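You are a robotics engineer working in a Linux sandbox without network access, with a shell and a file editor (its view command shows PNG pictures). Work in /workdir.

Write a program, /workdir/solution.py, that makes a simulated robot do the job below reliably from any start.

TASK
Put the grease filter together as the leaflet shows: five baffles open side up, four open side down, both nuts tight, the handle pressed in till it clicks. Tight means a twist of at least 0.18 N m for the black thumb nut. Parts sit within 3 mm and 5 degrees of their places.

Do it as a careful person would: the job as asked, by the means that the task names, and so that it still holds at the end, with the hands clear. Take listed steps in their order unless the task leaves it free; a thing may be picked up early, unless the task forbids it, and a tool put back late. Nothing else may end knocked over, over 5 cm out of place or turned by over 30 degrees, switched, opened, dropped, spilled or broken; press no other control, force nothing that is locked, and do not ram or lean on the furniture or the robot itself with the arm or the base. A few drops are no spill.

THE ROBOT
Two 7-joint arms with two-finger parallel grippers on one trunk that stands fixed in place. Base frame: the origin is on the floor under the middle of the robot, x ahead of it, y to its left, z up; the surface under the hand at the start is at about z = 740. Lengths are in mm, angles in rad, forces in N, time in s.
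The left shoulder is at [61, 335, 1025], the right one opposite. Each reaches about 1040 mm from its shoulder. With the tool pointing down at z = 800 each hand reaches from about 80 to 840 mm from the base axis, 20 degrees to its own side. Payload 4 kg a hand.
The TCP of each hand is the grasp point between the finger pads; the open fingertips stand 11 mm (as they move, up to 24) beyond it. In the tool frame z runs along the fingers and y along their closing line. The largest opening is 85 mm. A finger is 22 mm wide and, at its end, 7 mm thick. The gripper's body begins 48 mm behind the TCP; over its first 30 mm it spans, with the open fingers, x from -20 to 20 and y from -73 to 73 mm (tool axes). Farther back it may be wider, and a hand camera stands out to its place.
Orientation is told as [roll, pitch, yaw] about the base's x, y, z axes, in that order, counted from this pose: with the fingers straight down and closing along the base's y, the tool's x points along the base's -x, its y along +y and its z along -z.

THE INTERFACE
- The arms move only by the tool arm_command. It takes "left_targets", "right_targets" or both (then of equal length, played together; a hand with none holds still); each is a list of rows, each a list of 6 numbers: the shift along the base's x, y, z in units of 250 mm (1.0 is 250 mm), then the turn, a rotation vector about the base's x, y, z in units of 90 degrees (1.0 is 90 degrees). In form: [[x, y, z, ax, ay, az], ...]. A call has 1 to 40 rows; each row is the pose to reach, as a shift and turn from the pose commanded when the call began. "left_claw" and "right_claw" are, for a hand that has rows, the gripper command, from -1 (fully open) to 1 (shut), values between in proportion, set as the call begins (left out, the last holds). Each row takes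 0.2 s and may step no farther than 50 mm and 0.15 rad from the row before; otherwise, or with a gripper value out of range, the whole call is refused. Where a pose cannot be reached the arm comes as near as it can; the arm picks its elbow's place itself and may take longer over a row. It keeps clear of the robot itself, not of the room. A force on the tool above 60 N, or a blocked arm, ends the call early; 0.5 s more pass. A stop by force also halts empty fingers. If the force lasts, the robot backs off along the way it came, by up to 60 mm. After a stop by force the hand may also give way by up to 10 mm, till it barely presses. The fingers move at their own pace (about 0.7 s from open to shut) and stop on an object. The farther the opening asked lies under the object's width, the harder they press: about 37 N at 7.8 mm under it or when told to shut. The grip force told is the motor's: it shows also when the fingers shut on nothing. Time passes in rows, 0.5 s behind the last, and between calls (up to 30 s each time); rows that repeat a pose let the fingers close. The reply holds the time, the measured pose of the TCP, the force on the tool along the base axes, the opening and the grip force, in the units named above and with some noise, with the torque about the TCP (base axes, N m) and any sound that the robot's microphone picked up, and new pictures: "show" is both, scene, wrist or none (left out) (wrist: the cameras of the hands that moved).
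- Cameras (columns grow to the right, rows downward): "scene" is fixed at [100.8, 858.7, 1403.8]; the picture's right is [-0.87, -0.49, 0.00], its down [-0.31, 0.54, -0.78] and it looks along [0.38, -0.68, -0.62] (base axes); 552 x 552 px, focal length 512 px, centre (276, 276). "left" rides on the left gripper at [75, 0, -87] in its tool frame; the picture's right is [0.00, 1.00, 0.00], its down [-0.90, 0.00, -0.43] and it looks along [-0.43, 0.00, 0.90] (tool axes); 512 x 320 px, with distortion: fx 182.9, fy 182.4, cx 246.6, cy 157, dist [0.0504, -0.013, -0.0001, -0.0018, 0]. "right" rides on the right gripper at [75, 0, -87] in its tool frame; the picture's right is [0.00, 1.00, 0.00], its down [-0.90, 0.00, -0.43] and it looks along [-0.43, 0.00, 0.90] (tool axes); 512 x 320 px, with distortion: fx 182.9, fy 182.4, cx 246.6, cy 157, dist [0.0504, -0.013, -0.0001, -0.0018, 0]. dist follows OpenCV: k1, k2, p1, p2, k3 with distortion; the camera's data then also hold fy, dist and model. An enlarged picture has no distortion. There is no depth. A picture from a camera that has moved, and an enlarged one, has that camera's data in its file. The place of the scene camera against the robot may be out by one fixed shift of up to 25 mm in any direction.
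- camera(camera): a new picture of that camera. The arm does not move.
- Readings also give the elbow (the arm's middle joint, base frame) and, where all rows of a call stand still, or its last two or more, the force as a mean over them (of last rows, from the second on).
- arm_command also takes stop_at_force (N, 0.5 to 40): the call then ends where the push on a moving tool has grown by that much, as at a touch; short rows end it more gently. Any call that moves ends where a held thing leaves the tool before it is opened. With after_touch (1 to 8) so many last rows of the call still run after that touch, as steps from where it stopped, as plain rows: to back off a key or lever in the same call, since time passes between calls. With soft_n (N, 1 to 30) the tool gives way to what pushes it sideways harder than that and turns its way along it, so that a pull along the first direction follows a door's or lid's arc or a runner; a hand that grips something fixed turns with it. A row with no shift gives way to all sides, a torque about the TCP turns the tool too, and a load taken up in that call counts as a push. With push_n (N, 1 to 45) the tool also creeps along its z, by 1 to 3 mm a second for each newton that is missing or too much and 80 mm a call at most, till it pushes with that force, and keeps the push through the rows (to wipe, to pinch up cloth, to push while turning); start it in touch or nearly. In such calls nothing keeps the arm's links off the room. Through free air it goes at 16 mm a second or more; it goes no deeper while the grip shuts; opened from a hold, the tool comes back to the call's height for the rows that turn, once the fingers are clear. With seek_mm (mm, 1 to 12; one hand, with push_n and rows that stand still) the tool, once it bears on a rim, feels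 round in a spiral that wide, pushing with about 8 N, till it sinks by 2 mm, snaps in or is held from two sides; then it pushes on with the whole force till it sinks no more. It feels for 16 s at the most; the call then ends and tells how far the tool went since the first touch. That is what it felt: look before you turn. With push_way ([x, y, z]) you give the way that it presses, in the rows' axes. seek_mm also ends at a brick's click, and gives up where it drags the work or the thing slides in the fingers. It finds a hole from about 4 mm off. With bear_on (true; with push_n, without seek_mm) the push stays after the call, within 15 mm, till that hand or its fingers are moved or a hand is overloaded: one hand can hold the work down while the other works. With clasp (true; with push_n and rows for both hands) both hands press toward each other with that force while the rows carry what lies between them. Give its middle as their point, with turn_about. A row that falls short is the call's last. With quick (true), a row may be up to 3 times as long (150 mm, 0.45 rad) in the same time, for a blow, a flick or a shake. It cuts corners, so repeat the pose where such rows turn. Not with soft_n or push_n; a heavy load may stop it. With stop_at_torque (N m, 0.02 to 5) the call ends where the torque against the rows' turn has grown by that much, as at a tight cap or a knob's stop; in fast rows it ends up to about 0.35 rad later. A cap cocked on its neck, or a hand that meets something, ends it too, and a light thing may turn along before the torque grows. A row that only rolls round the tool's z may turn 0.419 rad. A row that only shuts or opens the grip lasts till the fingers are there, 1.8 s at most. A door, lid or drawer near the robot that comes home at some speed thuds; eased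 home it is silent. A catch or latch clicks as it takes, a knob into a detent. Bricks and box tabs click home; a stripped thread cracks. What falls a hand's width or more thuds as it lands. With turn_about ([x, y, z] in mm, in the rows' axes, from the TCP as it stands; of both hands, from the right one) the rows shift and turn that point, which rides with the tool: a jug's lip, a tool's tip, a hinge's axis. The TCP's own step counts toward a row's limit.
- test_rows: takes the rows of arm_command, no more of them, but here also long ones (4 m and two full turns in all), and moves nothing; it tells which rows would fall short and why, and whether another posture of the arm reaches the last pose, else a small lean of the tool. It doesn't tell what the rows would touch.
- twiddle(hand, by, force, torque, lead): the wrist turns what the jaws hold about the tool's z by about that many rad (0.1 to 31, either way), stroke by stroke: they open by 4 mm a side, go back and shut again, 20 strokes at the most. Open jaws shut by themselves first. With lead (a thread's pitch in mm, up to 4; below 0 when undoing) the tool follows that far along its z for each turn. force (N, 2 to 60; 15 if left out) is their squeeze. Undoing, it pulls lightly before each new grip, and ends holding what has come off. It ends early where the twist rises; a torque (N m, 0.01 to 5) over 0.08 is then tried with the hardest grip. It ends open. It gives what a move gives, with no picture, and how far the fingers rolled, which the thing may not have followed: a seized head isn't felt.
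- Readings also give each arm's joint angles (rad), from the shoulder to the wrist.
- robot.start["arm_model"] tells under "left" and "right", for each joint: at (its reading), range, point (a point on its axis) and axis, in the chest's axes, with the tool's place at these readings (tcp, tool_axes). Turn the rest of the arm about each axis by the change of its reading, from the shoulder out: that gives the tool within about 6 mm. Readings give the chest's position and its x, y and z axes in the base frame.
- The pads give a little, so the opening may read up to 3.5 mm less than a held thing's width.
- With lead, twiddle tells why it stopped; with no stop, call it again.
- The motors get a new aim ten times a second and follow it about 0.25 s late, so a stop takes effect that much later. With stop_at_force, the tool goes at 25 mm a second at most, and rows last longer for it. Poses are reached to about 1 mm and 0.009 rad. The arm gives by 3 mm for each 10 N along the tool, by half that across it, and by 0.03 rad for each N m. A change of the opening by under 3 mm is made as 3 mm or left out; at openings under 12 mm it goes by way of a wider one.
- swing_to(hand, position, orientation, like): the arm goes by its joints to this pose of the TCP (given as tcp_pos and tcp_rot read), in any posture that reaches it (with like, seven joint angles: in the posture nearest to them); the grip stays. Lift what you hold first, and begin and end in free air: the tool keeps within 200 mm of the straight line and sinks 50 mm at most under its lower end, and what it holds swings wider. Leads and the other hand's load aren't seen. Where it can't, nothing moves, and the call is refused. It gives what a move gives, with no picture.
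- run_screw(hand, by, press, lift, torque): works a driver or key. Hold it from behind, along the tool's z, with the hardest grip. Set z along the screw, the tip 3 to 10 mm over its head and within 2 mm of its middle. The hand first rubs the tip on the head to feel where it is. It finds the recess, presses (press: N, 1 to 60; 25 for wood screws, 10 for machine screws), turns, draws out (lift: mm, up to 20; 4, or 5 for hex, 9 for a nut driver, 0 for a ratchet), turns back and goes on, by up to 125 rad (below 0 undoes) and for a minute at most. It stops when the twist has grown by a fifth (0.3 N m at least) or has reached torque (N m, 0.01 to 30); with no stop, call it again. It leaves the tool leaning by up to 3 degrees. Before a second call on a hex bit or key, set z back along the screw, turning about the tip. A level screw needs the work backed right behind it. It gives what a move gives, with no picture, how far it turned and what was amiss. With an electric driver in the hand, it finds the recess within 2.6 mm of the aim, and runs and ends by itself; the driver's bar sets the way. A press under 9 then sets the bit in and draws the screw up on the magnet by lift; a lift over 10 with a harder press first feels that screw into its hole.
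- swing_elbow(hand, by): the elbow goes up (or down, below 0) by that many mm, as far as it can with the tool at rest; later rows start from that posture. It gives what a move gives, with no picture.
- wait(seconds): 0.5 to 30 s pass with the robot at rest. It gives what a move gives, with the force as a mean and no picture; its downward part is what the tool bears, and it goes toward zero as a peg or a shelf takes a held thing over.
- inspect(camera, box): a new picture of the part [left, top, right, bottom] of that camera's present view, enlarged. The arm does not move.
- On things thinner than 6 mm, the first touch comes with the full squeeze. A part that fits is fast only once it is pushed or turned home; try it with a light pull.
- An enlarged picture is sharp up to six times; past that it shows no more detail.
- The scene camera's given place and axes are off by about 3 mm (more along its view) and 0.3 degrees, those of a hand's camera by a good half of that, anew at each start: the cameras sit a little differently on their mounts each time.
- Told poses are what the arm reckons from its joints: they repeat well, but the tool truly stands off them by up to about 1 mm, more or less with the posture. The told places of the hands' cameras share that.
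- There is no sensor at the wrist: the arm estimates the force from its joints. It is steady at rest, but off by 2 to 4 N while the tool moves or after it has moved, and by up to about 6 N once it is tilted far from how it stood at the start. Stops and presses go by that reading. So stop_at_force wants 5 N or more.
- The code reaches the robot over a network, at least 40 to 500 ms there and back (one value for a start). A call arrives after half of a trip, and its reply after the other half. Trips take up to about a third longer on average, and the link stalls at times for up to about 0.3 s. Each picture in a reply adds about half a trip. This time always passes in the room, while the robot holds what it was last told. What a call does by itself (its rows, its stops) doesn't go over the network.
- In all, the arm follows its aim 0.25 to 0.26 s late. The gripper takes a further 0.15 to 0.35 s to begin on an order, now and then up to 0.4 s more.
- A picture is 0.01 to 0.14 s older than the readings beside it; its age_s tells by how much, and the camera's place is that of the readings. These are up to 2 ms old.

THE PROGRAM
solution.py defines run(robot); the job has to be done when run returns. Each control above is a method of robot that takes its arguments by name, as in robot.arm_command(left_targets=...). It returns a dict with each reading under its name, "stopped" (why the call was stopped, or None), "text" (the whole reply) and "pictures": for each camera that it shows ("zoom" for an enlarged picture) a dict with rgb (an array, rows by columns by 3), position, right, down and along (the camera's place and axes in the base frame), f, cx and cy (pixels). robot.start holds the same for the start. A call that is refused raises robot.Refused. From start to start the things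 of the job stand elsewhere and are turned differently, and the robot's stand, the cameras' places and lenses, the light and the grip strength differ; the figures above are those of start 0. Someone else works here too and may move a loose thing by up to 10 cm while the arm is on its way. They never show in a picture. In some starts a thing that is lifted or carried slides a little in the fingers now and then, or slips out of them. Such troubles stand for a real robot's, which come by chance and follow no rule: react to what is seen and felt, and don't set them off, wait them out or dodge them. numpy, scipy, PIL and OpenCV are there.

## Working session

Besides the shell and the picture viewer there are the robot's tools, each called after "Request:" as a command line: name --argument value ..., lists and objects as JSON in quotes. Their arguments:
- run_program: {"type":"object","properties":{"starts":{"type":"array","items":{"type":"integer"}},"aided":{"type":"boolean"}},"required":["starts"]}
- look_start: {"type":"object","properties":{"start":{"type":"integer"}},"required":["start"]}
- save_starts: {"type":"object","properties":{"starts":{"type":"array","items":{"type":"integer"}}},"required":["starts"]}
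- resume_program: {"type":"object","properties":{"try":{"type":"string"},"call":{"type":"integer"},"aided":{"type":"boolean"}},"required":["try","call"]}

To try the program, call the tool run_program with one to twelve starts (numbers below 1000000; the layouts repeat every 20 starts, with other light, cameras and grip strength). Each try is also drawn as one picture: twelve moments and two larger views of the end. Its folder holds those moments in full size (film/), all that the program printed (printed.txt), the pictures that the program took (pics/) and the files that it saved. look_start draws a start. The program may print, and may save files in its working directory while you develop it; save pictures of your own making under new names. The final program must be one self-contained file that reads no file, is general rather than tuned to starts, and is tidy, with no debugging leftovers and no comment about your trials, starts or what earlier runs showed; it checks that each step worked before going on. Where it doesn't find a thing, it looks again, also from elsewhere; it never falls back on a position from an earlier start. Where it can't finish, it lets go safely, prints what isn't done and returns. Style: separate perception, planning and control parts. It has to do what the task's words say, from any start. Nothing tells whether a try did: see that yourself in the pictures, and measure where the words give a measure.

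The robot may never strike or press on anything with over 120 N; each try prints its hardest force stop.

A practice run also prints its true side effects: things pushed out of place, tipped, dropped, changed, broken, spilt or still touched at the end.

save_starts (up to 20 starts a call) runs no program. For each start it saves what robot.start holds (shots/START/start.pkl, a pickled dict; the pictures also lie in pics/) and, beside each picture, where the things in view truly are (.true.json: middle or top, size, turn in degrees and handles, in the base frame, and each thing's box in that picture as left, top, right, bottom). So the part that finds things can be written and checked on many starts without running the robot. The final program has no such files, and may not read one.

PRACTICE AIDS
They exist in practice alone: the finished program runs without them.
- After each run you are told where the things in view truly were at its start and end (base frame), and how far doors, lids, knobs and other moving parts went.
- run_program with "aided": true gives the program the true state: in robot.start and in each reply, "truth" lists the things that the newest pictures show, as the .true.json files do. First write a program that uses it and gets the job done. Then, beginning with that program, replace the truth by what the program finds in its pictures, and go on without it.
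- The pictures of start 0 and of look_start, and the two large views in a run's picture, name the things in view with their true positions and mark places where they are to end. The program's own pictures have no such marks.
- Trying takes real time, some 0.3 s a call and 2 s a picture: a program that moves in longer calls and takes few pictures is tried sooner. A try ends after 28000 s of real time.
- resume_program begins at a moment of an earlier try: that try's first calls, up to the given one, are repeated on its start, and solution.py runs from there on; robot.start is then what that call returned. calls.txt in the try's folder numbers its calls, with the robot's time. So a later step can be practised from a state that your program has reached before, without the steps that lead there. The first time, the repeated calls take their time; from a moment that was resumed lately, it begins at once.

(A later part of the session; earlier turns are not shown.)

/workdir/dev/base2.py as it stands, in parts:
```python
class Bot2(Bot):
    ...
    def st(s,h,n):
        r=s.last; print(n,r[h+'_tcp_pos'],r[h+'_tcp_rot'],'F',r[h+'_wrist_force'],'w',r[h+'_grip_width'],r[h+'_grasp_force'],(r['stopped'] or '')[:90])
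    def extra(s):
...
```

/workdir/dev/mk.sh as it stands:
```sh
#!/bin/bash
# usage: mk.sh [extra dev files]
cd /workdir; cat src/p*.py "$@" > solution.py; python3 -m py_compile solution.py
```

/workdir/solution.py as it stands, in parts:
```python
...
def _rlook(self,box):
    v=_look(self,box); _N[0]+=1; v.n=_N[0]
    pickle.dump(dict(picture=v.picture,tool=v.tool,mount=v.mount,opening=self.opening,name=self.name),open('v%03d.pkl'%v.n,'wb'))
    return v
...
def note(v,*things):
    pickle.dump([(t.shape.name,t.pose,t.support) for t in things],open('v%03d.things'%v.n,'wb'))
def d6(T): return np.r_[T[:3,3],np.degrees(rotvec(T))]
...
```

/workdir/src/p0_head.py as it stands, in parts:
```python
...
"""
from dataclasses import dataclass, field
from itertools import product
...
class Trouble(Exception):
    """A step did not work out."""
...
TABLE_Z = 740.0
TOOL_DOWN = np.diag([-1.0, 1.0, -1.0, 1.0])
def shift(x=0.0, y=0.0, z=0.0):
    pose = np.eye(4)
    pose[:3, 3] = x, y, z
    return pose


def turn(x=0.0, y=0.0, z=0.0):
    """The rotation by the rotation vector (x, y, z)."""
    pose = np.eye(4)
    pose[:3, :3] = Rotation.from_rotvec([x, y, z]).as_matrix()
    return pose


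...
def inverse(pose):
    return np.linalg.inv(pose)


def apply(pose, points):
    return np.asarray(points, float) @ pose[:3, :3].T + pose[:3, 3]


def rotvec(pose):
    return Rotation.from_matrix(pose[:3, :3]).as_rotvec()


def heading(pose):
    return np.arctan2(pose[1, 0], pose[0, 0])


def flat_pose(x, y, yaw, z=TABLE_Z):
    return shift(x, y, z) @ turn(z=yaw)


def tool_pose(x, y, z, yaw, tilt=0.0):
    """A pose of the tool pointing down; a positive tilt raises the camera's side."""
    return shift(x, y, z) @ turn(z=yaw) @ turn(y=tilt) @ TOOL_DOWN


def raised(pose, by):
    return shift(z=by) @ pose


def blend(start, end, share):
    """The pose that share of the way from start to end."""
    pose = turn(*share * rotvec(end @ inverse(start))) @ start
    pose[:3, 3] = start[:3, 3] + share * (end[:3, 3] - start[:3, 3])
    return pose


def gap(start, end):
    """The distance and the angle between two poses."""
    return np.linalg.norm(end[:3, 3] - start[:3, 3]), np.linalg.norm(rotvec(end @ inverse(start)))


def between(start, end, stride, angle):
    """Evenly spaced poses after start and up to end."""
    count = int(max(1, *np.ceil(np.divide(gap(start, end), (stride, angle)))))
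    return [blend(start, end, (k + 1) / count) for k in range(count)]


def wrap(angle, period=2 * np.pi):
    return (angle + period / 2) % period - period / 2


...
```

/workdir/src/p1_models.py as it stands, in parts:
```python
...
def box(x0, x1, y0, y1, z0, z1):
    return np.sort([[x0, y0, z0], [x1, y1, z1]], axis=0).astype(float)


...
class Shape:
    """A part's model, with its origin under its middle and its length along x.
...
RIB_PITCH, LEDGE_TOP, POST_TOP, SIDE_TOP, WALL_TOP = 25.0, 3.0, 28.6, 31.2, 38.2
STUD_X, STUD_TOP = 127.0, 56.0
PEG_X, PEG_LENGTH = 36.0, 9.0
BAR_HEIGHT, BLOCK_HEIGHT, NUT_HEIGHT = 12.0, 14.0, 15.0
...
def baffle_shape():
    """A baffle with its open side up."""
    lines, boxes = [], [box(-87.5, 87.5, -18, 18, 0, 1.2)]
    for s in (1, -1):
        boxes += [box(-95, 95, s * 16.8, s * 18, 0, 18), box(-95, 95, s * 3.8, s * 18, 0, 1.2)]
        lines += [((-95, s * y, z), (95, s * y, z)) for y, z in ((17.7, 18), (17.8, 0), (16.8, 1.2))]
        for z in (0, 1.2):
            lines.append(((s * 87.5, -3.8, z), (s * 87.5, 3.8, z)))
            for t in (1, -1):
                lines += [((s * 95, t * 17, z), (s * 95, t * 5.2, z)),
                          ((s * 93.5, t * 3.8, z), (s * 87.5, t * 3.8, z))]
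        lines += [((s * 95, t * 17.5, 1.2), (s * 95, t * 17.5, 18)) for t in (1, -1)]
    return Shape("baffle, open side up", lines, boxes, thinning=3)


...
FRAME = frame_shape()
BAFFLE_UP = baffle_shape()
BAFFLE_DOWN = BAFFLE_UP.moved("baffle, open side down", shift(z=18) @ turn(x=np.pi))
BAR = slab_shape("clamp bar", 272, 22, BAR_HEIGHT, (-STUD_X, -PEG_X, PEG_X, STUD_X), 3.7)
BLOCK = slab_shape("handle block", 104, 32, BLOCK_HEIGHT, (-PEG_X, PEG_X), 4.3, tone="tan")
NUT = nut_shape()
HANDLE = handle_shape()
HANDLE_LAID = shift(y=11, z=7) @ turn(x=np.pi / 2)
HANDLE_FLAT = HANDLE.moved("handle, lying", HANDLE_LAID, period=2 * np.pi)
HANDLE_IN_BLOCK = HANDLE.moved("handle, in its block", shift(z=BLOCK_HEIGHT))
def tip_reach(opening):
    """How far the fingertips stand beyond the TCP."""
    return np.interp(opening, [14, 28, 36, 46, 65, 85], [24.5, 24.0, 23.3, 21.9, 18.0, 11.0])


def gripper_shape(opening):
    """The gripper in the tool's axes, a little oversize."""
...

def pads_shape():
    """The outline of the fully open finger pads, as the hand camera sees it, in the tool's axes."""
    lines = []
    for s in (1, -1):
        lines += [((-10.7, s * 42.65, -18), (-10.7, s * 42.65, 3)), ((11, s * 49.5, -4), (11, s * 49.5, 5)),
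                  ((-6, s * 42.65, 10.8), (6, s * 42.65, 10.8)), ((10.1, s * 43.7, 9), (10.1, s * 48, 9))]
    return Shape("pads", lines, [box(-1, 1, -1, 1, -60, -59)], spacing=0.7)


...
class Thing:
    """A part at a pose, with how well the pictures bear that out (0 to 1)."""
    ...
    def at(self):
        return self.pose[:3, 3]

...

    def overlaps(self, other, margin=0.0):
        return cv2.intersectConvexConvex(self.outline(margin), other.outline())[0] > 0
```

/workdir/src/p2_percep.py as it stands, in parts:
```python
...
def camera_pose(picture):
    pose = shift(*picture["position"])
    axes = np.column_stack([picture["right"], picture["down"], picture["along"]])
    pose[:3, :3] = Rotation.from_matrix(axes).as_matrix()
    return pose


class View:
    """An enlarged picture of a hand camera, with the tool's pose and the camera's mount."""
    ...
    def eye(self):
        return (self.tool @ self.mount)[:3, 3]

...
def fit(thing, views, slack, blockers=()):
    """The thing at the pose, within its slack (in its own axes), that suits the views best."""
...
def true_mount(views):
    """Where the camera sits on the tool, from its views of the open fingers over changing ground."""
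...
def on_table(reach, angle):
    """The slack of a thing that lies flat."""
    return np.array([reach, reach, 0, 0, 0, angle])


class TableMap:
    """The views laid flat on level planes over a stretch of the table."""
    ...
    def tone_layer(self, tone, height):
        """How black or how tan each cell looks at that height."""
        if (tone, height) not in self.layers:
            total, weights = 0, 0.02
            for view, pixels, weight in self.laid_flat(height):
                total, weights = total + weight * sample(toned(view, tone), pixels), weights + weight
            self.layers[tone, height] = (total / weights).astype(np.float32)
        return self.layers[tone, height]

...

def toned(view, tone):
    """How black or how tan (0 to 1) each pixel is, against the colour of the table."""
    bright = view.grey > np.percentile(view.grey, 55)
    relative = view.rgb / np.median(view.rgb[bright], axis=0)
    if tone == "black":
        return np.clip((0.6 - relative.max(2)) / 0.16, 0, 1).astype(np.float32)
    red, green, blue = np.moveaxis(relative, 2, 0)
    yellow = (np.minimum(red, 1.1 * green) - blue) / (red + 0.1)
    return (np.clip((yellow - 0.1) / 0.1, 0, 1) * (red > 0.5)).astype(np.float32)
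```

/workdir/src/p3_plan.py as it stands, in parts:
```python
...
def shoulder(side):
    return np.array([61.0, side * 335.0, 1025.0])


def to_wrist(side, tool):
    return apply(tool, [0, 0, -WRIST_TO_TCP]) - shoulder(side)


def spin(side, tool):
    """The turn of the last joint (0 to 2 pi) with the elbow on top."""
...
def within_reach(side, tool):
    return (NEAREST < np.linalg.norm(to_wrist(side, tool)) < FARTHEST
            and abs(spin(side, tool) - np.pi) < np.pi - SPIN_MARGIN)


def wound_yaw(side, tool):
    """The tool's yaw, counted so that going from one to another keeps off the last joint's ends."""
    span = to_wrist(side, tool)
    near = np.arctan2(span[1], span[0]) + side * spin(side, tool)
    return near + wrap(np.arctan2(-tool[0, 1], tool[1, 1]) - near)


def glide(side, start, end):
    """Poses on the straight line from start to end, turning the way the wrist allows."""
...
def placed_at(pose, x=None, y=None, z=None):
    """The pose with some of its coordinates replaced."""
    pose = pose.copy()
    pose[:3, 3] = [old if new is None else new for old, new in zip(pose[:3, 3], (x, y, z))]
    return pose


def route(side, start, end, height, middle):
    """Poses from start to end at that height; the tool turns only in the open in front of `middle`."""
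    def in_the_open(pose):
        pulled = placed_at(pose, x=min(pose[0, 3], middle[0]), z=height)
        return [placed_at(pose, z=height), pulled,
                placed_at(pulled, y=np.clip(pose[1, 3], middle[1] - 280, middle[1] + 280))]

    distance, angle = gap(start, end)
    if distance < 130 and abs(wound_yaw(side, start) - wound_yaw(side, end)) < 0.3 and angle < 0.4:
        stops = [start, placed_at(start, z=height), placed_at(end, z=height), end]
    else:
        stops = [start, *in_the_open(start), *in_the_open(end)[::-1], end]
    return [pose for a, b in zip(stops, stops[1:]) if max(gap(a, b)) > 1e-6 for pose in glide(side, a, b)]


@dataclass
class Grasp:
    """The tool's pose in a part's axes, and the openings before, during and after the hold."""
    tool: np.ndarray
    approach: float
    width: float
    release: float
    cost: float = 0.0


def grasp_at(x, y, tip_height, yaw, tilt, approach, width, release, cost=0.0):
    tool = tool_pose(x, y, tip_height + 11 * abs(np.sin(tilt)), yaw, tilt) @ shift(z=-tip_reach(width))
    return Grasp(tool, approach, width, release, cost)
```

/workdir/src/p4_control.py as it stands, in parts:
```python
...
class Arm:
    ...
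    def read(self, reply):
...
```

```bash
cd /workdir; python3 - <<'E'
p='src/p1_models.py'; s=open(p).read()
s=s.replace('''def pads_shape():''','''def gripper_points(opening):
    """Points on the outside of the fingers, the gripper, the camera and the wrist, in the tool's axes."""
    tip, half = tip_reach(opening), opening / 2
    profile = [(half, tip), (half, tip - 12), (half, tip - 24), (half + 7.5, tip), (half + 7.5, tip - 7),
               (half + 7.5, tip - 14), (half + 13, tip - 19), (half + 19, tip - 28), (half + 25, tip - 38),
               (half + 31, tip - 47), (half / 2 + 52, tip - 70), (73, -70), (73, -85)]
    points = [(x, s * y, z) for y, z in profile for s in (1, -1) for x in (-11, -4, 4, 11)]
    points += [(x, y, -48) for x in (-20, 0, 20) for y in (-25, 0, 25)]
    points += [(radius * np.cos(a), radius * np.sin(a), z) for a in np.arange(12) * np.pi / 6
               for radius, z in ((38, -75), (42, -110), (48, -150), (48, -200))]
    points += list(product((55, 78, 100), (-28, 0, 28), (-78, -120)))
    return np.array(points, float)


def pads_shape():''')
s=s.replace('''    def overlaps(self''','''    def distance(self, points):
        """How far the nearest of the points is from it, or from what lies under it."""
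        local = apply(inverse(self.pose), points)[:, None]
        outside = np.maximum(self.shape.boxes[:, 0] - local, local - self.shape.boxes[:, 1])
        outside[..., 2] = local[..., 2] - self.shape.boxes[:, 1, 2]
        return float(np.linalg.norm(np.maximum(outside, 0), axis=2).min())

    def overlaps(self''')
open(p,'w').write(s)

p='src/p2_percep.py'; s=open(p).read()
s=s.replace('''    red, green, blue = np.moveaxis(relative, 2, 0)
''','''    red, green, blue = np.moveaxis(relative, 2, 0)
    if tone == "blue":
        return np.clip(((blue - red) / (blue + 0.1) - 0.25) / 0.15, 0, 1).astype(np.float32)
''').replace("How black or how tan","How black, tan or blue")
s=s.replace('''

def toned(''','''
    def patches(self, tone, height):
        """Blocks of that height over the large patches of a tone."""
        mask = cv2.morphologyEx((self.tone_layer(tone, 0) > 0.5).astype(np.uint8), cv2.MORPH_OPEN, np.ones((9, 9)))
        for contour in cv2.findContours(mask, cv2.RETR_EXTERNAL, cv2.CHAIN_APPROX_SIMPLE)[0]:
            x, y, width, depth = np.array(cv2.boundingRect(contour)) * self.CELL
            solid = box(-width / 2, width / 2, -depth / 2, depth / 2, 0, height)
            yield Thing(Shape("obstacle", [], [solid]), flat_pose(*self.low + (x + width / 2, y + depth / 2), 0))


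def toned(''')
s+='''
def find_frame(table, last=None):
    """The frame, first where it was seen last and then anywhere on the map."""
    slack = on_table(6, 0.04)
    frame = last and fit(last, table.views, slack)
    if not frame or frame.support < 0.5:
        frame = max((fit(thing, table.views, slack) for thing in table.candidates(FRAME, 3)),
                    key=lambda thing: thing.support, default=None)
    if not frame or frame.support < 0.4:
        raise Trouble("the frame is not to be seen")
    if last and abs(wrap(heading(frame.pose) - heading(last.pose))) > np.pi / 2:
        frame.pose = frame.pose @ turn(z=np.pi)
    return frame


def slack_of(shape, reach):
    """The slack of a flat-lying part whose points may be off by that much."""
    return on_table(reach, reach / np.abs(shape.bounds[:, :2]).max() if shape.period else 0)


def find_loose(table, frame, wanted, refuted):
    """The parts on the table; `wanted` pairs the shapes of a kind of part with its number."""
    fitted = []
    for shapes, count in wanted:
        for shape in shapes if count else ():
            candidates = [thing for thing in table.candidates(shape, 80)
                          if not thing.overlaps(frame, -3) and thing.at[0] < frame.at[0] + 280
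                          and not any(old.shape is shape and gap(old.pose, thing.pose)[0] < 6 for old in refuted)]
            for candidate in candidates[:3 + count * 3 // len(shapes)]:
                thing = fit(candidate, table.views, slack_of(shape, 5), [frame])
                thing.support = (thing.support + candidate.support) / 2
                fitted.append((thing, shapes, count))
    found = []
    for thing, shapes, count in sorted(fitted, key=lambda entry: -entry[0].support):
        crowded = any(thing.overlaps(other, -3) and {thing.shape, other.shape} != {BLOCK, HANDLE_IN_BLOCK}
                      for other in found)
        if thing.support > 0.42 and not crowded and sum(other.shape in shapes for other in found) < count:
            found.append(thing)
    return found


def find_obstacles(table, loose):
    """The tall blue carton and the rack on its tan board, which stand beside the parts."""
    blocks = [thing for thing in loose if thing.shape is BLOCK]
    return [*table.patches("blue", 180),
            *(patch for patch in table.patches("tan", 62) if not any(patch.overlaps(block) for block in blocks))]


def fit_in_hand(part, view):
    """A held part where it should sit between the fingers, or where it has slid to."""
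    firm = fit(part, [view], [1.5, 0.8, 1.2, 0.008, 0.012, 0.008])
    slid = fit(part, [view], [12, 0, 8, 0, 0.2, 0])
    slid = fit(slid, [view], [1, 0.8, 1, 0.008, 0.012, 0.008])
    return slid if slid.support > firm.support + 0.08 else firm

'''
open(p,'w').write(s)

p='src/p3_plan.py'; s=open(p).read()
s=s[:s.index('def route(')]+'''def route(side, start, end, height, middle):
    """Poses from start to end, no lower than that; the tool turns only in the open before `middle`."""
    def way_out(pose):
        lifted = placed_at(pose, z=max(height, pose[2, 3]))
        pulled = placed_at(lifted, x=min(pose[0, 3], middle[0]))
        return [pose, lifted, pulled, placed_at(pulled, y=np.clip(pose[1, 3], middle[1] - 280, middle[1] + 280))]

    distance, angle = gap(start, end)
    if distance < 130 and angle < 0.4 and abs(wound_yaw(side, start) - wound_yaw(side, end)) < 0.4:
        stops = way_out(start)[:2] + way_out(end)[1::-1]
    else:
        stops = way_out(start) + way_out(end)[::-1]
    return [pose for a, b in zip(stops, stops[1:]) if max(gap(a, b)) > 1e-6 for pose in glide(side, a, b)]


@dataclass(eq=False)
class Grasp:
    """The tool's pose in a part's axes, and the openings before, during and after the hold."""
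    tool: np.ndarray
    approach: float
    width: float
    release: float
    cost: float = 0.0


def grasp_at(x, y, tip_height, yaw, tilt, approach, width, release, cost=0.0):
    tool = tool_pose(x, y, tip_height + 11 * abs(np.sin(tilt)), yaw, tilt) @ shift(z=-tip_reach(width))
    return Grasp(tool, approach, width, release, cost)


def long_grasps(holds, offsets, tilts):
    """Grasps of a long part either way round, off its middle toward the camera and leaning."""
    return [grasp_at(-offset * np.cos(yaw), y, tip, yaw, tilt, *openings, cost + 0.15 * offset + 20 * tilt)
            for (y, tip, openings, cost), yaw, offset, tilt in product(holds, (0, np.pi), offsets, tilts)]


GRASPS = {
    BAFFLE_UP: long_grasps([(0, 3.5, (46, 36, 43), 0), (17.4, 4, (14, 2.4, 12), 1), (-17.4, 4, (14, 2.4, 12), 1)],
                           (0, 25, 45), (0, 0.25, 0.5)),
    BAFFLE_DOWN: long_grasps([(0, 6, (46, 36, 43), 0), (0, 9, (42, 36, 43), 4)], (0, 25, 45), (0, 0.25, 0.5)),
    BAR: long_grasps([(0, 2.5, (34, 22, 32), 0)], (0, 20), (0, 0.25, 0.5, 0.65)),
    NUT: [grasp_at(0, 0, 3, yaw, 0, 40, 27.5, 38) for yaw in np.arange(18) * np.pi / 9],
    HANDLE: long_grasps([(0, 19.5, (30, 14, 30), 0)], (0,), (0, 0.25)),
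    HANDLE_IN_BLOCK: long_grasps([(0, 19.5 + BLOCK_HEIGHT, (30, 14, 30), 0)], (0,), (0, 0.25)),
    HANDLE_FLAT: [grasp_at(x, 5.5, 2.5, yaw, 0, 28, 16, 30, cost)
                  for x in (PEG_X, -PEG_X) for yaw, cost in ((-np.pi / 2, 0), (np.pi / 2, 15))],
}
UPRIGHT = {HANDLE_FLAT: HANDLE_LAID, HANDLE_IN_BLOCK: shift(z=BLOCK_HEIGHT)}
LOOK_HEIGHT = 75.0                      # the tool above a grasp while it looks at the part
CARRY_HEIGHT = 78.0                     # a carried part's underside above the table
STROKE = 1.8                            # the turn of a nut in one stroke


@dataclass(eq=False)
class Step:
    """A step of the leaflet: the part, how it may be found, and its seats in the frame's axes."""
    name: str
    part: Shape
    found_as: tuple
    seats: list
    hover: float


def baffle_seats(ribs, height):
    return [shift(rib * RIB_PITCH, 0, height) @ turn(z=np.pi / 2) for rib in ribs]


def leaflet():
    bar_top = SIDE_TOP + BAR_HEIGHT
    return [Step("outer baffles, open side up", BAFFLE_UP, (BAFFLE_UP,), baffle_seats((-4, 4), LEDGE_TOP), 42),
            Step("inner baffles, open side up", BAFFLE_UP, (BAFFLE_UP,), baffle_seats((-2, 2, 0), LEDGE_TOP), 42),
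            Step("baffles, open side down", BAFFLE_DOWN, (BAFFLE_DOWN,),
                 baffle_seats((-3, -1, 1, 3), POST_TOP - 16.8), 33),
            Step("clamp bar", BAR, (BAR,), [shift(z=SIDE_TOP)], 31),
            Step("thumb nuts", NUT, (NUT,), [shift(s * STUD_X, 0, bar_top) for s in (1, -1)], 19),
            Step("handle", HANDLE, (HANDLE_FLAT, HANDLE_IN_BLOCK), [shift(z=bar_top)], 15)]


@dataclass
class Bench:
    """What is known of the table: the frame, what sits in it, and what lies and stands round it."""
    frame: Thing = None
    middle: np.ndarray = None
    seated: list = field(default_factory=list)
    loose: list = field(default_factory=list)
    obstacles: list = field(default_factory=list)
    refuted: list = field(default_factory=list)

    @property
    def parts(self):
        return [Thing(shape, self.frame.pose @ seat) for shape, seat in self.seated]

    def around(self, thing):
        """Everything else that fingers at this thing might meet."""
        return [other for other in (self.frame, *self.parts, *self.loose, *self.obstacles)
                if other is not thing and np.linalg.norm((other.at - thing.at)[:2]) < 420]


def clearance(tool, opening, things):
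    points = apply(tool, gripper_points(opening))
    return min((thing.distance(points) for thing in things), default=np.inf)


def station_cost(side, tool, lift, opening, things):
    """What speaks against working at this pose and above it; infinite where it can't be done."""
    if not (within_reach(side, tool) and within_reach(side, raised(tool, lift))):
        return np.inf
    room = clearance(tool, opening, things)
    if room < 1.0:
        return np.inf
    return 3 * max(0, 7 - room) + 0.15 * max(0, np.linalg.norm(to_wrist(side, raised(tool, lift))) - 680)


def passable(side, poses, opening, bench):
    return all(within_reach(side, pose) and clearance(pose, opening, bench.obstacles) > 1 for pose in poses)


def pick_options(bench, thing):
    """The (cost, side, grasp) of each way to take a thing."""
    around = bench.around(thing)
    options = [(grasp.cost + station_cost(side, thing.pose @ grasp.tool, LOOK_HEIGHT, grasp.approach, around),
                side, grasp) for side in (1, -1) for grasp in GRASPS[thing.shape]]
    return [option for option in options if option[0] < np.inf]


def stroke_start(side, place):
    """The tool's yaw from which a stroke at that place keeps the camera on the robot's side."""
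    span = place - shoulder(side)
    return np.arctan2(span[1], span[0]) + (0.45 + STROKE if side > 0 else -0.45)


def place_options(bench, step, seat, side, hold, release):
    """The (cost, turned seat) of each way round that a part, held like this, can go to its seat."""
    if step.part is NUT:
        tool = bench.frame.pose @ seat @ hold
        turns = [stroke_start(side, tool[:3, 3]) - np.arctan2(-tool[0, 1], tool[1, 1])]
    else:
        turns = [0, np.pi]
    lift = carry_lift(step, seat)
    seats = [seat @ turn(z=angle) for angle in turns]
    options = [(station_cost(side, bench.frame.pose @ turned @ hold, lift, release, [bench.frame]), turned)
               for turned in seats]
    return [option for option in options if option[0] < np.inf]


def carry_lift(step, seat):
    """How high over its seat a part arrives."""
    return CARRY_HEIGHT - step.part.bounds[0, 2] - seat[2, 3]


@dataclass
class Plan:
    """Which hand takes which thing how, and which hand sets it on which seat, held how."""
    cost: float
    thing: Thing
    side: int
    grasp: Grasp
    seat: np.ndarray = None
    turned: np.ndarray = None
    meeting: np.ndarray = None
    second: Grasp = None

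    @property
    def hold(self):
        """The tool's pose in the axes of the upright part."""
        return inverse(UPRIGHT.get(self.thing.shape, np.eye(4))) @ self.grasp.tool


def direct_plan(bench, step, seat, picks):
    """The best way for one hand to bring one of the things to the seat."""
    plans, places = [], {}
    for thing, options in picks:
        for cost, side, grasp in options:
            plan = Plan(cost, thing, side, grasp, seat)
            if (side, grasp) not in places:
                places[side, grasp] = place_options(bench, step, seat, side, plan.hold, grasp.release)
            for more, turned in places[side, grasp]:
                start, end = thing.pose @ grasp.tool, bench.frame.pose @ turned @ plan.hold
                more += 1.5 * abs(wound_yaw(side, start) - wound_yaw(side, end)) + 0.005 * gap(start, end)[0]
                plans.append((replace(plan, cost=cost + more, turned=turned), start, end))
    for plan, start, end in sorted(plans, key=lambda entry: entry[0].cost)[:25]:
        end = raised(end, carry_lift(step, seat))
        if passable(plan.side, route(plan.side, start, end, end[2, 3], bench.middle), plan.grasp.approach, bench):
            return plan
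    return None


def handover_plan(bench, step, seat, picks):
    """The best way for one hand to hold a lying handle upright, and for the other to seat it."""
    plans = []
    for thing, options in picks:
        for (cost, side, grasp), yaw, second in product(options, np.arange(12) * np.pi / 6, GRASPS[HANDLE]):
            meeting = flat_pose(min(430, bench.middle[0] - 30), 0, yaw, TABLE_Z + 200)
            plan = Plan(cost + second.cost, thing, side, grasp, seat, None, meeting, second)
            start, giver, taker = raised(thing.pose @ grasp.tool, 180), meeting @ plan.hold, meeting @ second.tool
            if -side * giver[1, 2] < 0.8 or not within_reach(-side, raised(taker, 60)):
                continue
            for more, turned in place_options(bench, step, seat, -side, second.tool, second.release):
                more += 10 * abs(giver[0, 2]) + abs(spin(side, start) - spin(side, giver))
                more += abs(spin(-side, taker) - spin(-side, bench.frame.pose @ turned @ second.tool))
                plans.append((replace(plan, cost=plan.cost + more, turned=turned), start, giver))
    for plan, start, giver in sorted(plans, key=lambda entry: entry[0].cost):
        if passable(plan.side, glide(plan.side, start, giver), plan.grasp.width, bench):
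            return plan
    return None


def next_plan(bench, step, things, seats):
    """The plan for the most awkward of the seats that can be served, so that it has first choice."""
    picks = [(thing, pick_options(bench, thing)) for thing in things]
    planner = handover_plan if things[0].shape is HANDLE_FLAT else direct_plan
    plans = [planner(bench, step, seat, picks) for seat in seats]
    return max(filter(None, plans), key=lambda plan: plan.cost, default=None)


WALL_GRASPS = [grasp_at(s * STUD_X, t * 45, 23, yaw, 0, 26, 13.3, 26)
               for s in (1, -1) for t in (1, -1) for yaw in (np.pi / 2, -np.pi / 2)]


def slide_plan(bench, step, things):
    """The (side, grasp, shift) of the shortest free slide of the frame that brings a seat into reach."""
    sides = {side for thing in things for _, side, _ in pick_options(bench, thing)}
    others = bench.loose + bench.obstacles
    shifts = sorted(product(range(0, -200, -10), range(-200, 201, 10)), key=lambda way: np.hypot(*way))
    for way in shifts[1:]:
        slid = shift(*way) @ bench.frame.pose
        if not any(np.linalg.norm(((slid @ seat)[:3, 3] - shoulder(side))[:2]) < 688
                   for seat in step.seats for side in sides):
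            continue
        swept = [Thing(FRAME, blend(bench.frame.pose, slid, share)) for share in np.linspace(0.3, 1, 6)]
        if any(frame.overlaps(other, 14) for frame in swept for other in others):
            continue
        around = bench.loose + bench.obstacles + bench.parts
        options = [(sum(station_cost(side, pose @ grasp.tool, LOOK_HEIGHT, grasp.approach, around)
                        for pose in (bench.frame.pose, slid)) + 0.02 * np.linalg.norm(to_wrist(side, slid @ grasp.tool)),
                    side, grasp) for side in (1, -1) for grasp in WALL_GRASPS]
        cost, side, grasp = min(options, key=lambda option: option[0])
        if cost < np.inf:
            return side, grasp, shift(*way)
    return None

'''
open(p,'w').write(s)
p='src/p0_head.py'; s=open(p).read()
s=s.replace("import dataclass, field","import dataclass, field, replace")
open(p,'w').write(s)
E
```

```text
(no output)
```

```bash
cd /workdir; cat > src/p4_control.py <<'E'
# ======================================================================================
# Control
# ======================================================================================

class Arm:
    """One arm with its gripper and its camera. It keeps track of the pose last commanded."""

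    def __init__(self, robot, name):
        self.robot, self.name = robot, name
        self.side = 1 if name == "left" else -1
        self.lens = robot.start["pictures"][name]
        self.read(robot.start)
        self.aim = self.pose
        self.told_mount = self.mount = inverse(self.pose) @ camera_pose(self.lens)

    def read(self, reply):
        roll, pitch, yaw = reply[self.name + "_tcp_rot"]
        self.pose = shift(*reply[self.name + "_tcp_pos"]) @ turn(z=yaw) @ turn(y=pitch) @ turn(x=roll) @ TOOL_DOWN
        self.opening = reply[self.name + "_grip_width"]
        self.reply = reply

    def call(self, control, **arguments):
        """Runs a control that leaves the arm commanded to where it then stands."""
        try:
            self.read(getattr(self.robot, control)(hand=self.name, **arguments))
        except self.robot.Refused as refusal:
            raise Trouble(f"{control} was refused: {refusal}") from None
        self.aim = self.pose
        return self.reply

    def command(self, goals, opening=None, rest=0, **options):
        """Goes through the poses in straight lines and rests there. Tells why it stopped, if it did."""
        poses = [self.aim]
        for goal in goals:
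            poses += between(poses[-1], goal, 46, 0.145)
        poses = poses[1:] + poses[-1:] * rest
        if opening is not None:
            options[self.name + "_claw"] = float(np.clip(1 - 2 * opening / 85, -1, 1))
        for first in range(0, len(poses), 40):
            part = poses[first:first + 40]
            rows = [[*map(float, (pose[:3, 3] - self.aim[:3, 3]) / 250),
                     *map(float, rotvec(pose @ inverse(self.aim)) / (np.pi / 2))] for pose in part]
            try:
                self.read(self.robot.arm_command(**{self.name + "_targets": rows}, **options))
            except self.robot.Refused as refusal:
                raise Trouble(f"a move was refused: {refusal}") from None
            short = any("out of reach" in key for key in self.reply)
            if short or self.reply["stopped"] or "push_n" in options:
                self.aim = self.pose
                return self.reply["stopped"] or ("it fell short" if short else None)
            self.aim = blend(part[-1], self.pose, 0.3)
        return None

    def move(self, *goals, **options):
        """A move through free air."""
        stopped = self.command(goals, **options)
        if stopped:
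            raise Trouble(f"the {self.name} arm stopped: {stopped}")

    def probe(self, goal, force):
        """Goes slowly toward the goal till it gets there or touches something."""
        stopped = self.command([goal], stop_at_force=force)
        if stopped and "as much as was asked" not in stopped:
            raise Trouble(f"the {self.name} arm stopped: {stopped}")

    def height_over(self, pose):
        return self.pose[2, 3] - pose[2, 3]

    def grip(self, opening):
        self.move(opening=opening, rest=4)

    def holds(self, grasp):
        return self.opening > 1.2 and abs(self.opening - grasp.width) < 3

    def look(self, box):
        picture = self.robot.inspect(camera=self.name, box=[int(edge) for edge in box])["pictures"]["zoom"]
        return View(picture, camera_pose(picture) @ inverse(self.told_mount), self.mount, self.opening)

    def look_at(self, points):
        """An enlarged view that holds those points, as far as the camera sees them."""
        local = apply(inverse(self.pose @ self.mount), points)
        pixels = self.lens["f"] * local[:, :2] / np.maximum(local[:, 2:], 1.0) + (self.lens["cx"], self.lens["cy"])
        low, high = (np.clip(edge, 0, (512, 270)) for edge in (pixels.min(0) - 12, pixels.max(0) + 12))
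        half = np.array([256, 160]) * np.clip(((high - low) / (512, 320)).max(), 0.4, 1)
        middle = np.clip((low + high) / 2, half, (512, 320) - half)
        return self.look(np.rint([*middle - half, *middle + half]))

E
cat > src/p5_job.py <<'E'
# ======================================================================================
# The job
# ======================================================================================

SURVEY_BOX, FINGERS_BOX, SEAT_BOX = [108, 0, 404, 185], [136, 150, 356, 287], [36, 0, 456, 262]
SURVEY_STOPS = [(400, 640), (400, 460), (400, 260), (400, 60), (580, 60), (580, 260), (580, 460), (580, 640)]
TRAVEL_Z = TABLE_Z + 135
NUT_TORQUE, HANDLE_PUSH = 0.3, 32


def log(*a): pass


class Job:
    def __init__(self, robot):
        self.arms = {1: Arm(robot, "left"), -1: Arm(robot, "right")}
        self.steps = leaflet()
        self.bench = Bench()
        self.held = {}                  # for a side: the grasp, and the tool's pose where it was taken

    # ---- moving about

    def unfold(self):
        """Brings both arms into the posture that the planning reckons with."""
        for side in (-1, 1):
            arm = self.arms[side]
            arm.move(placed_at(arm.aim, z=max(1100, arm.aim[2, 3])), opening=85)
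            arm.call("swing_to", position=[400, side * 420, 1100], orientation=[0, 0, side * np.pi / 2],
                     like=[-side * 0.25, 0.1, 0, 1.6, 0, 1.5, 1.8])

    def travel(self, arm, goal, height=TRAVEL_Z, **options):
        middle = (500, 0) if self.bench.middle is None else self.bench.middle
        arm.move(*route(arm.side, arm.aim, goal, height, middle), rest=1, **options)

    def park(self, arm):
        rest = tool_pose(400, arm.side * 540, 1060, arm.side * np.pi / 2)
        if gap(arm.aim, rest)[0] > 20:
            self.travel(arm, rest)

    def hand(self, side):
        """That arm, with the other one out of its way."""
        self.park(self.arms[-side])
        return self.arms[side]

    # ---- looking

    def sweep(self, arm):
        """Views of that arm's half of the table. The first sweep also finds how the camera is mounted."""
        self.park(arm)
        views, fingers = [], []
        for x, y in SURVEY_STOPS:
            stop = tool_pose(x, arm.side * y, 1060, arm.side * np.pi / 2)
            arm.move(*glide(arm.side, arm.aim, stop), opening=85, rest=1)
            views.append(arm.look(SURVEY_BOX))
            if arm.mount is arm.told_mount and x > 500:
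                fingers.append(arm.look(FINGERS_BOX))
        if fingers:
            arm.mount = true_mount(fingers)
        for view in views:
            view.mount = arm.mount
        self.park(arm)
        return views

    def survey(self):
        bench = self.bench
        table = TableMap([view for side in (-1, 1) for view in self.sweep(self.hand(side))], (120, -720), (940, 860))
        bench.frame = find_frame(table, bench.frame)
        if bench.middle is None:
            bench.middle = bench.frame.at[:2].copy()
        wanted = [(shapes, sum(len(step.seats) for step in self.steps if step.found_as[0] in shapes))
                  for shapes in ((BAFFLE_UP, BAFFLE_DOWN), (BAR,), (NUT,), (HANDLE_FLAT, HANDLE_IN_BLOCK))]
        bench.loose = find_loose(table, bench.frame, wanted + [((BLOCK,), 1)], bench.refuted)
        bench.obstacles = find_obstacles(table, bench.loose)
        log("survey", table, bench.frame, *bench.loose, *bench.obstacles)

    def examine(self, arm, thing):
        """Measures a loose thing, and its neighbours, from close by."""
        view = arm.look_at(thing.corners)
        around = self.bench.around(thing)
        seen = fit(thing, [view], slack_of(thing.shape, 5), around)
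        other = {BAFFLE_UP: BAFFLE_DOWN, BAFFLE_DOWN: BAFFLE_UP}.get(thing.shape)
        rival = other and fit(Thing(other, thing.pose), [view], slack_of(other, 5), around)
        log("examine", view, seen, rival, (seen.at - thing.at)[:2])
        if seen.support < 0.4 or rival and rival.support > seen.support + 0.05:
            self.bench.refuted.append(thing)
            raise Trouble(f"no {thing.shape.name} is where one was seen")
        thing.pose = seen.pose
        for neighbour in self.bench.loose:
            if neighbour is not thing and neighbour.overlaps(thing, 35):
                seen = fit(neighbour, [view], slack_of(neighbour.shape, 3), self.bench.around(neighbour))
                if seen.support > 0.5:
                    neighbour.pose = seen.pose

    def sight_frame(self, view, reach, blockers=()):
        """Measures the frame anew in that view."""
        bench = self.bench
        frame = fit(bench.frame, [view], [reach, reach, 1.5, 0, 0, reach / 150], [*blockers, *bench.parts])
        log("frame", view, frame, (frame.at - bench.frame.at)[:2])
        if frame.support < 0.4:
            raise Trouble("the frame is not where it was")
        frame.pose[2, 3] = TABLE_Z
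        bench.frame = frame

    # ---- taking and letting go

    def close_on(self, arm, tool, grasp):
        """Comes down from above with open fingers and grips."""
        arm.move(raised(tool, 42), opening=grasp.approach, rest=2)
        arm.probe(tool, 8)
        if arm.height_over(tool) > 2.5:
            raise Trouble("the fingers met something on their way down")
        arm.grip(0)
        self.held[arm.side] = grasp, tool
        log("grip", arm)
        if not arm.holds(grasp):
            raise Trouble("the grip is not as wide as the part")

    def release(self, arm):
        grasp, _ = self.held.pop(arm.side)
        arm.grip(grasp.release)

    def let_go(self):
        """Puts back what the hands hold and lifts them clear."""
        for side, arm in self.arms.items():
            if side in self.held:
                grasp, origin = self.held[side]
                if arm.holds(grasp) and gap(arm.aim, origin)[0] > 5:
                    self.travel(arm, raised(origin, 60))
                    arm.probe(origin, 6)
                self.release(arm)
            if arm.pose[2, 3] < TRAVEL_Z:
                arm.move(placed_at(arm.aim, z=TRAVEL_Z))

    def take(self, step, plan):
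        """Looks at the thing again and picks it up. Gives the plan as that look has changed it."""
        arm, thing = self.hand(plan.side), plan.thing
        self.travel(arm, raised(thing.pose @ plan.grasp.tool, LOOK_HEIGHT), opening=46)
        self.examine(arm, thing)
        plan = next_plan(self.bench, step, [thing], [plan.seat], [plan.side])
        if not plan:
            raise Trouble(f"there is no room to take the {thing.shape.name}")
        tool = thing.pose @ plan.grasp.tool
        if max(np.divide(gap(arm.aim, raised(tool, LOOK_HEIGHT)), (10, 0.1))) > 1:
            self.travel(arm, raised(tool, LOOK_HEIGHT))
        self.close_on(arm, tool, plan.grasp)
        self.bench.loose.remove(thing)
        arm.move(raised(arm.aim, CARRY_HEIGHT))
        return plan

    def hand_over(self, plan):
        """Turns the handle upright and passes it to the other hand."""
        giver, taker = self.arms[plan.side], self.arms[-plan.side]
        giver.move(placed_at(giver.aim, z=TABLE_Z + 205))
        giver.move(*glide(giver.side, giver.aim, plan.meeting @ plan.hold), rest=1)
        self.travel(taker, raised(plan.meeting @ plan.second.tool, 55), opening=85)
        handle = Thing(HANDLE, giver.pose @ inverse(plan.hold))
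        view = taker.look_at(handle.corners)
        handle = fit(handle, [view], [3, 3, 3, 0.04, 0.02, 0.02], [Thing(gripper_shape(giver.opening), giver.pose)])
        log("handover", view, handle, handle.at - plan.meeting[:3, 3])
        if handle.support < 0.4:
            raise Trouble("the handle is not to be seen in the hand")
        self.close_on(taker, flat_pose(*handle.at[:2], heading(handle.pose), handle.at[2]) @ plan.second.tool, plan.second)
        self.release(giver)
        giver.move(giver.aim @ shift(z=-80))
        giver.move(*glide(giver.side, giver.aim, tool_pose(400, giver.side * 420, 1020, giver.side * np.pi / 2)))
        self.park(giver)

    # ---- fitting

    def align(self, arm, step, seat, hold, reach):
        """Sees the frame and the held part in one view. Gives the tool's pose in the part's axes."""
        view = arm.look(SEAT_BOX)
        part = Thing(step.part, view.tool @ inverse(hold))
        seen = fit_in_hand(part, view)
        log("hold", view, seen, inverse(part.pose) @ seen.pose)
        if seen.support < 0.35:
            raise Trouble(f"the {step.part.name} does not sit in the fingers as it should")
        self.sight_frame(view, reach, [seen])
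        return inverse(seen.pose) @ view.tool

    def lower(self, arm, step, seat, hold):
        """Carries the part over its seat and lowers it as far as it goes freely. Gives the seated tool pose."""
        bench = self.bench
        arrival = raised(bench.frame.pose @ seat @ hold, carry_lift(step, seat))
        self.travel(arm, arrival, arrival[2, 3])
        hold = self.align(arm, step, seat, hold, 5)
        free = {NUT: 6.3, HANDLE: 8.0}.get(step.part, 0.0)
        for _ in range(3):
            arm.move(raised(bench.frame.pose @ seat @ hold, step.hover), rest=1)
            hold = self.align(arm, step, seat, hold, 2)
            goal = bench.frame.pose @ seat @ hold
            arm.move(raised(goal, step.hover))
            arm.probe(raised(goal, free - 1), 6)
            log("lowered", arm, inverse(goal) @ arm.pose)
            if arm.height_over(goal) > free + 3:
                arm.command([], rest=2, push_n=9, seek_mm=3, push_way=[0, 0, -1])
                log("sought", arm, inverse(goal) @ arm.pose)
            if arm.height_over(goal) < free + 3:
                return goal
            arm.move(raised(arm.aim, 6))
        raise Trouble(f"the {step.part.name} does not go into its seat")

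    def tighten(self, arm, goal):
        """Turns the nut down in short strokes until the twist has risen."""
        turned = 0.0
        while turned < 60:
            reply = arm.call("twiddle", by=STROKE, lead=1.0, torque=NUT_TORQUE)
            self.held.pop(arm.side, None)
            turned += max(reply["fingers rolled"], 0.3)
            if reply["stopped"]:
                break
            arm.move(placed_at(goal, *arm.pose[:2, 3]))
        log("tightened", arm, turned, inverse(goal) @ arm.pose, arm.pose[:2, 3] - goal[:2, 3])
        if "torque asked for" not in (reply["stopped"] or ""):
            raise Trouble("the nut does not come tight")

    def press(self, arm, goal):
        """Presses the handle in until it clicks."""
        for options in ({}, {"seek_mm": 2}):
            arm.command([], rest=8, push_n=HANDLE_PUSH, push_way=[0, 0, -1], **options)
            log("pressed", arm, inverse(goal) @ arm.pose)
            if "heard" in arm.reply or arm.height_over(goal) < 1.5:
                return
        raise Trouble("the handle does not click in")

    def confirm(self, arm, step, seat):
        """Lifts the hand and makes sure that the part sits in its seat."""
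        arm.move(raised(arm.aim, 85))
        arm.grip(60)
        view = arm.look(SEAT_BOX)
        self.sight_frame(view, 4, [Thing(step.part, self.bench.frame.pose @ seat)])
        part = Thing(step.part, self.bench.frame.pose @ seat)
        seen = fit(part, [view], slack_of(step.part, 2.5) + [0, 0, 2.5, 0, 0, 0], [self.bench.frame, *self.bench.parts])
        log("confirm", view, seen, inverse(part.pose) @ seen.pose)
        if seen.support < 0.35 or gap(part.pose, seen.pose)[0] > 4:
            raise Trouble(f"the {step.part.name} is not seen in its seat")

    def slide_frame(self, step, things):
        """Draws the frame by its wall to where a seat comes within reach."""
        plan = slide_plan(self.bench, step, things)
        if not plan:
            raise Trouble(f"the seats of the {step.name} are out of reach")
        side, grasp, way = plan
        log("slide", side, way[:2, 3])
        arm = self.hand(side)
        self.travel(arm, raised(self.bench.frame.pose @ grasp.tool, LOOK_HEIGHT), opening=46)
        self.sight_frame(arm.look(SEAT_BOX), 5)
        self.close_on(arm, self.bench.frame.pose @ grasp.tool, grasp)
        try:
            arm.probe(way @ arm.aim, 25)
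        finally:
            self.release(arm)
        self.bench.frame.pose = shift(*(arm.pose - self.bench.frame.pose @ grasp.tool)[:2, 3]) @ self.bench.frame.pose
        arm.move(raised(arm.aim, 110))
        self.sight_frame(arm.look(SEAT_BOX), 9)

    def fit_one(self, step):
        """Fills one seat of the step."""
        things = [thing for thing in self.bench.loose if thing.shape in step.found_as]
        if not things:
            raise Trouble(f"no part for the {step.name} is to be seen")
        plan = next_plan(self.bench, step, things, step.seats, (1, -1))
        if not plan:
            return self.slide_frame(step, things)
        log("plan", plan)
        plan = self.take(step, plan)
        arm, hold = self.arms[plan.side], plan.hold
        if plan.second:
            self.hand_over(plan)
            arm, hold = self.arms[-plan.side], plan.second.tool
        goal = self.lower(arm, step, plan.turned, hold)
        if step.part is NUT:
            self.tighten(arm, goal)
        else:
            if step.part is HANDLE:
                self.press(arm, goal)
            self.release(arm)
        self.confirm(arm, step, plan.turned)
        step.seats = [seat for seat in step.seats if seat is not plan.seat]
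        self.bench.seated.append((step.part, plan.turned))

    def assemble(self):
        self.unfold()
        surveyed = False
        for step in self.steps:
            setbacks = 0
            while step.seats:
                try:
                    if not surveyed:
                        self.survey()
                        surveyed = True
                    self.fit_one(step)
                except Trouble as trouble:
                    print(f"Setback with the {step.name}: {trouble}")
                    setbacks += 1
                    if setbacks > 2:
                        raise
                    self.let_go()
                    surveyed = False

    def finish(self):
        self.let_go()
        for arm in self.arms.values():
            self.park(arm)


def run(robot):
    job = Job(robot)
    for part in (job.assemble, job.finish):
        try:
            part()
        except Trouble as trouble:
            print(f"Given up: {trouble}")
    missing = [step.name for step in job.steps if step.seats]
    print("Not done: " + "; ".join(missing) if missing else "The filter is assembled.")
E
python3 - <<'E'
p='/workdir/src/p3_plan.py'; s=open(p).read()
s=s.replace('''def pick_options(bench, thing):''','''def pick_options(bench, thing, sides=(1, -1)):''').replace("side, grasp) for side in (1, -1) for grasp in GRASPS[thing.shape]]","side, grasp) for side in sides for grasp in GRASPS[thing.shape]]")
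s=s.replace("def next_plan(bench, step, things, seats):","def next_plan(bench, step, things, seats, sides):").replace("picks = [(thing, pick_options(bench, thing)) for thing in things]","picks = [(thing, pick_options(bench, thing, sides)) for thing in things]")
open(p,'w').write(s)
E
cat > dev/rec.py <<'E'

# ---- dev recording
import pickle, time
np.set_printoptions(precision=1,suppress=True,linewidth=200)
_look=Arm.look; _N=[0]; _OUT=open('log.txt','w'); _T0=time.time(); _CL=[0]; _NC=[0]
def _rlook(self,box):
    v=_look(self,box); _N[0]+=1; v.n=_N[0]
    pickle.dump(dict(picture=v.picture,tool=v.tool,mount=v.mount,opening=self.opening,name=self.name),open('v%03d.pkl'%v.n,'wb'))
    return v
Arm.look=_rlook
_read=Arm.read
def _rread(self,r):
    _read(self,r); _CL[0]=r['clock']
    if r.get('heard'): _OUT.write('   HEARD %s t=%.0f\n'%(r['heard'],r['clock']))
Arm.read=_rread
def d6(T): return np.r_[T[:3,3],np.degrees(rotvec(T))]
def _fmt(x):
    if isinstance(x,Thing): return '<%s %s %.1f s=%.2f>'%(x.shape.name.replace('baffle, open side ',''),x.at,np.degrees(heading(x.pose)),x.support)
    if isinstance(x,View): return '#%d'%x.n
    if isinstance(x,TableMap): return '#%d-%d'%(x.views[0].n,x.views[-1].n)
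    if isinstance(x,Arm): return '%s %s w=%.1f F=%s %s'%(x.name[0],x.pose[:3,3],x.opening,x.reply[x.name+'_wrist_force'],(x.reply['stopped'] or '')[-50:] if 'was asked' not in (x.reply['stopped'] or '') else 'touch')
    if isinstance(x,Plan): return 'side %d cost %.1f %s grasp %s tilt %.0f w %.0f seat %s'%(x.side,x.cost,_fmt(x.thing),apply(x.grasp.tool,[0,0,23]),np.degrees(np.arccos(-x.grasp.tool[2,2])),x.grasp.width,x.seat[:3,3])
    if isinstance(x,np.ndarray) and x.shape==(4,4): return str(d6(x))
    if isinstance(x,float): return '%.2f'%x
    return str(x)
def log(*a):
    _OUT.write('%4.0f '%_CL[0]+('\n     ' if a[0]=='survey' else ' ').join(_fmt(x) for x in a if x is not None)+'\n'); _OUT.flush()
    for v in a:
        if isinstance(v,View):
            v.noted=getattr(v,'noted',[])+[(t.shape.name,t.pose.copy(),t.support) for t in a if isinstance(t,Thing)][:1]
            pickle.dump(v.noted,open('v%03d.things'%v.n,'wb'))
        if isinstance(v,TableMap):
            pickle.dump(([w.n for w in v.views],[w.mount for w in v.views],[(t.shape.name,t.pose.copy(),t.support,t.shape.boxes) for t in a if isinstance(t,Thing)]),open('survey%03d.pkl'%v.views[0].n,'wb'))
_print=print
def print(*a):
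    _OUT.write('%4.0f !! '%_CL[0]+' '.join(map(str,a))+'\n'); _OUT.flush(); _print(('%.0f '%_CL[0]+' '.join(map(str,a)))[:170])
_run=run
def run(robot):
    _run(robot); _print('real %.0f s, cpu %.0f s, %d pictures'%(time.time()-_T0,time.process_time(),_N[0]))
E
dev/mk.sh dev/rec.py
```

```text
(no output)
```

Request:
run_program --starts '[20,21,22,25]'

```text
start 20: the program ran to its end; ended at 1209 s after 471 calls; force stops 0; side effects: none; picture: runs/014_start20/film.png
truly, at the start (base frame, mm): 
truly, at the end (base frame, mm): filter frame middle [492.0, -54.0, 768.0], turned 176.0 degrees; steel baffle middle [593.0, -60.0, 752.0], turned 176.0 degrees; steel baffle middle [392.0, -47.0, 752.0], turned -4.0 degrees; steel baffle middle [443.0, -49.0, 752.0], turned -4.0 degrees; steel baffle middle [543.0, -58.0, 752.0], turned -4.0 degrees; steel baffle middle [491.0, -54.0, 752.0], turned 176.0 degrees; steel baffle middle [516.0, -54.0, 761.0], turned -4.0 degrees; steel baffle middle [417.0, -49.0, 761.0], turned -4.0 degrees; steel baffle middle [567.0, -58.0, 761.0], turned -4.0 degrees; steel baffle middle [467.0, -51.0, 761.0], turned -4.0 degrees; clamp bar middle [492.0, -55.0, 777.0], turned -4.0 degrees; black thumb nut middle [365.0, -45.0, 790.0], turned -52.0 degrees; black thumb nut middle [619.0, -62.0, 790.0], turned 1.0 degrees; black filter handle middle [289.0, -243.0, 747.0], turned -87.0 degrees; rinse aid box middle [594.0, 635.0, 825.0], turned -90.0 degrees; long black divider middle [422.0, -700.0, 768.0], turned -90.0 degrees
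207 Setback with the inner baffles, open side up: the baffle, open side up does not go into its seat
1105 Setback with the handle: no handle, lying is where one was seen
1156 Setback with the handle: the seats of the handle are out of reach
1209 Setback with the handle: the seats of the handle are out of reach
1209 Given up: the seats of the handle are out of reach
1209 Not done: handle
real 713 s, cpu 88 s, 126 pictures

start 21: the program ran to its end; ended at 1252 s after 515 calls; force stops 0; side effects: none; picture: runs/014_start21/film.png
truly, at the start (base frame, mm): 
truly, at the end (base frame, mm): filter frame middle [545.0, -21.0, 768.0], turned -89.0 degrees; steel baffle middle [546.0, -72.0, 752.0], turned -89.0 degrees; steel baffle middle [545.0, -122.0, 752.0], turned -89.0 degrees; steel baffle middle [543.0, 79.0, 752.0], turned -90.0 degrees; steel baffle middle [544.0, -21.0, 752.0], turned -89.0 degrees; steel baffle middle [545.0, 29.0, 752.0], turned 91.0 degrees; steel baffle middle [545.0, 55.0, 761.0], turned -89.0 degrees; steel baffle middle [545.0, -96.0, 761.0], turned -89.0 degrees; steel baffle middle [544.0, 5.0, 761.0], turned -89.0 degrees; steel baffle middle [545.0, -47.0, 761.0], turned -89.0 degrees; clamp bar middle [546.0, -20.0, 777.0], turned 91.0 degrees; black thumb nut middle [544.0, 106.0, 790.0], turned -136.0 degrees; black thumb nut middle [546.0, -148.0, 790.0], turned 97.0 degrees; black filter handle middle [333.0, -454.0, 747.0], turned 179.0 degrees; rinse aid box middle [594.0, 635.0, 825.0], turned -90.0 degrees; long black divider middle [422.0, -700.0, 768.0], turned -90.0 degrees
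131 Setback with the outer baffles, open side up: the grip is not as wide as the part
245 Setback with the outer baffles, open side up: the baffle, open side up does not go into its seat
1141 Setback with the thumb nuts: the nut is not seen in its seat
1188 Setback with the thumb nuts: the seats of the thumb nuts are out of reach
1252 Setback with the thumb nuts: the seats of the thumb nuts are out of reach
1252 Given up: the seats of the thumb nuts are out of reach
1252 Not done: thumb nuts; handle
real 780 s, cpu 139 s, 143 pictures

start 22: the program ran to its end; ended at 418 s after 215 calls; force stops 0; side effects: none; picture: runs/014_start22/film.png
truly, at the start (base frame, mm): 
truly, at the end (base frame, mm): 
115 Setback with the outer baffles, open side up: the baffle, open side up is not seen in its seat
265 Setback with the outer baffles, open side up: the baffle, open side up does not go into its seat
403 Setback with the outer baffles, open side up: the baffle, open side up does not go into its seat
403 Given up: the baffle, open side up does not go into its seat
418 Not done: outer baffles, open side up; inner baffles, open side up; baffles, open side down; clamp bar; thumb nuts; handle
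real 276 s, cpu 89 s, 74 pictures

start 25: the program ran to its end; ended at 411 s after 192 calls; force stops 0; side effects: none; picture: runs/014_start25/film.png
truly, at the start (base frame, mm): 
truly, at the end (base frame, mm): 
173 Setback with the inner baffles, open side up: no baffle, open side up is where one was seen
260 Setback with the inner baffles, open side up: no baffle, open side up is where one was seen
402 Setback with the inner baffles, open side up: no part for the inner baffles, open side up is to be seen
402 Given up: no part for the inner baffles, open side up is to be seen
411 Not done: inner baffles, open side up; baffles, open side down; clamp bar; thumb nuts; handle
real 245 s, cpu 87 s, 74 pictures
```

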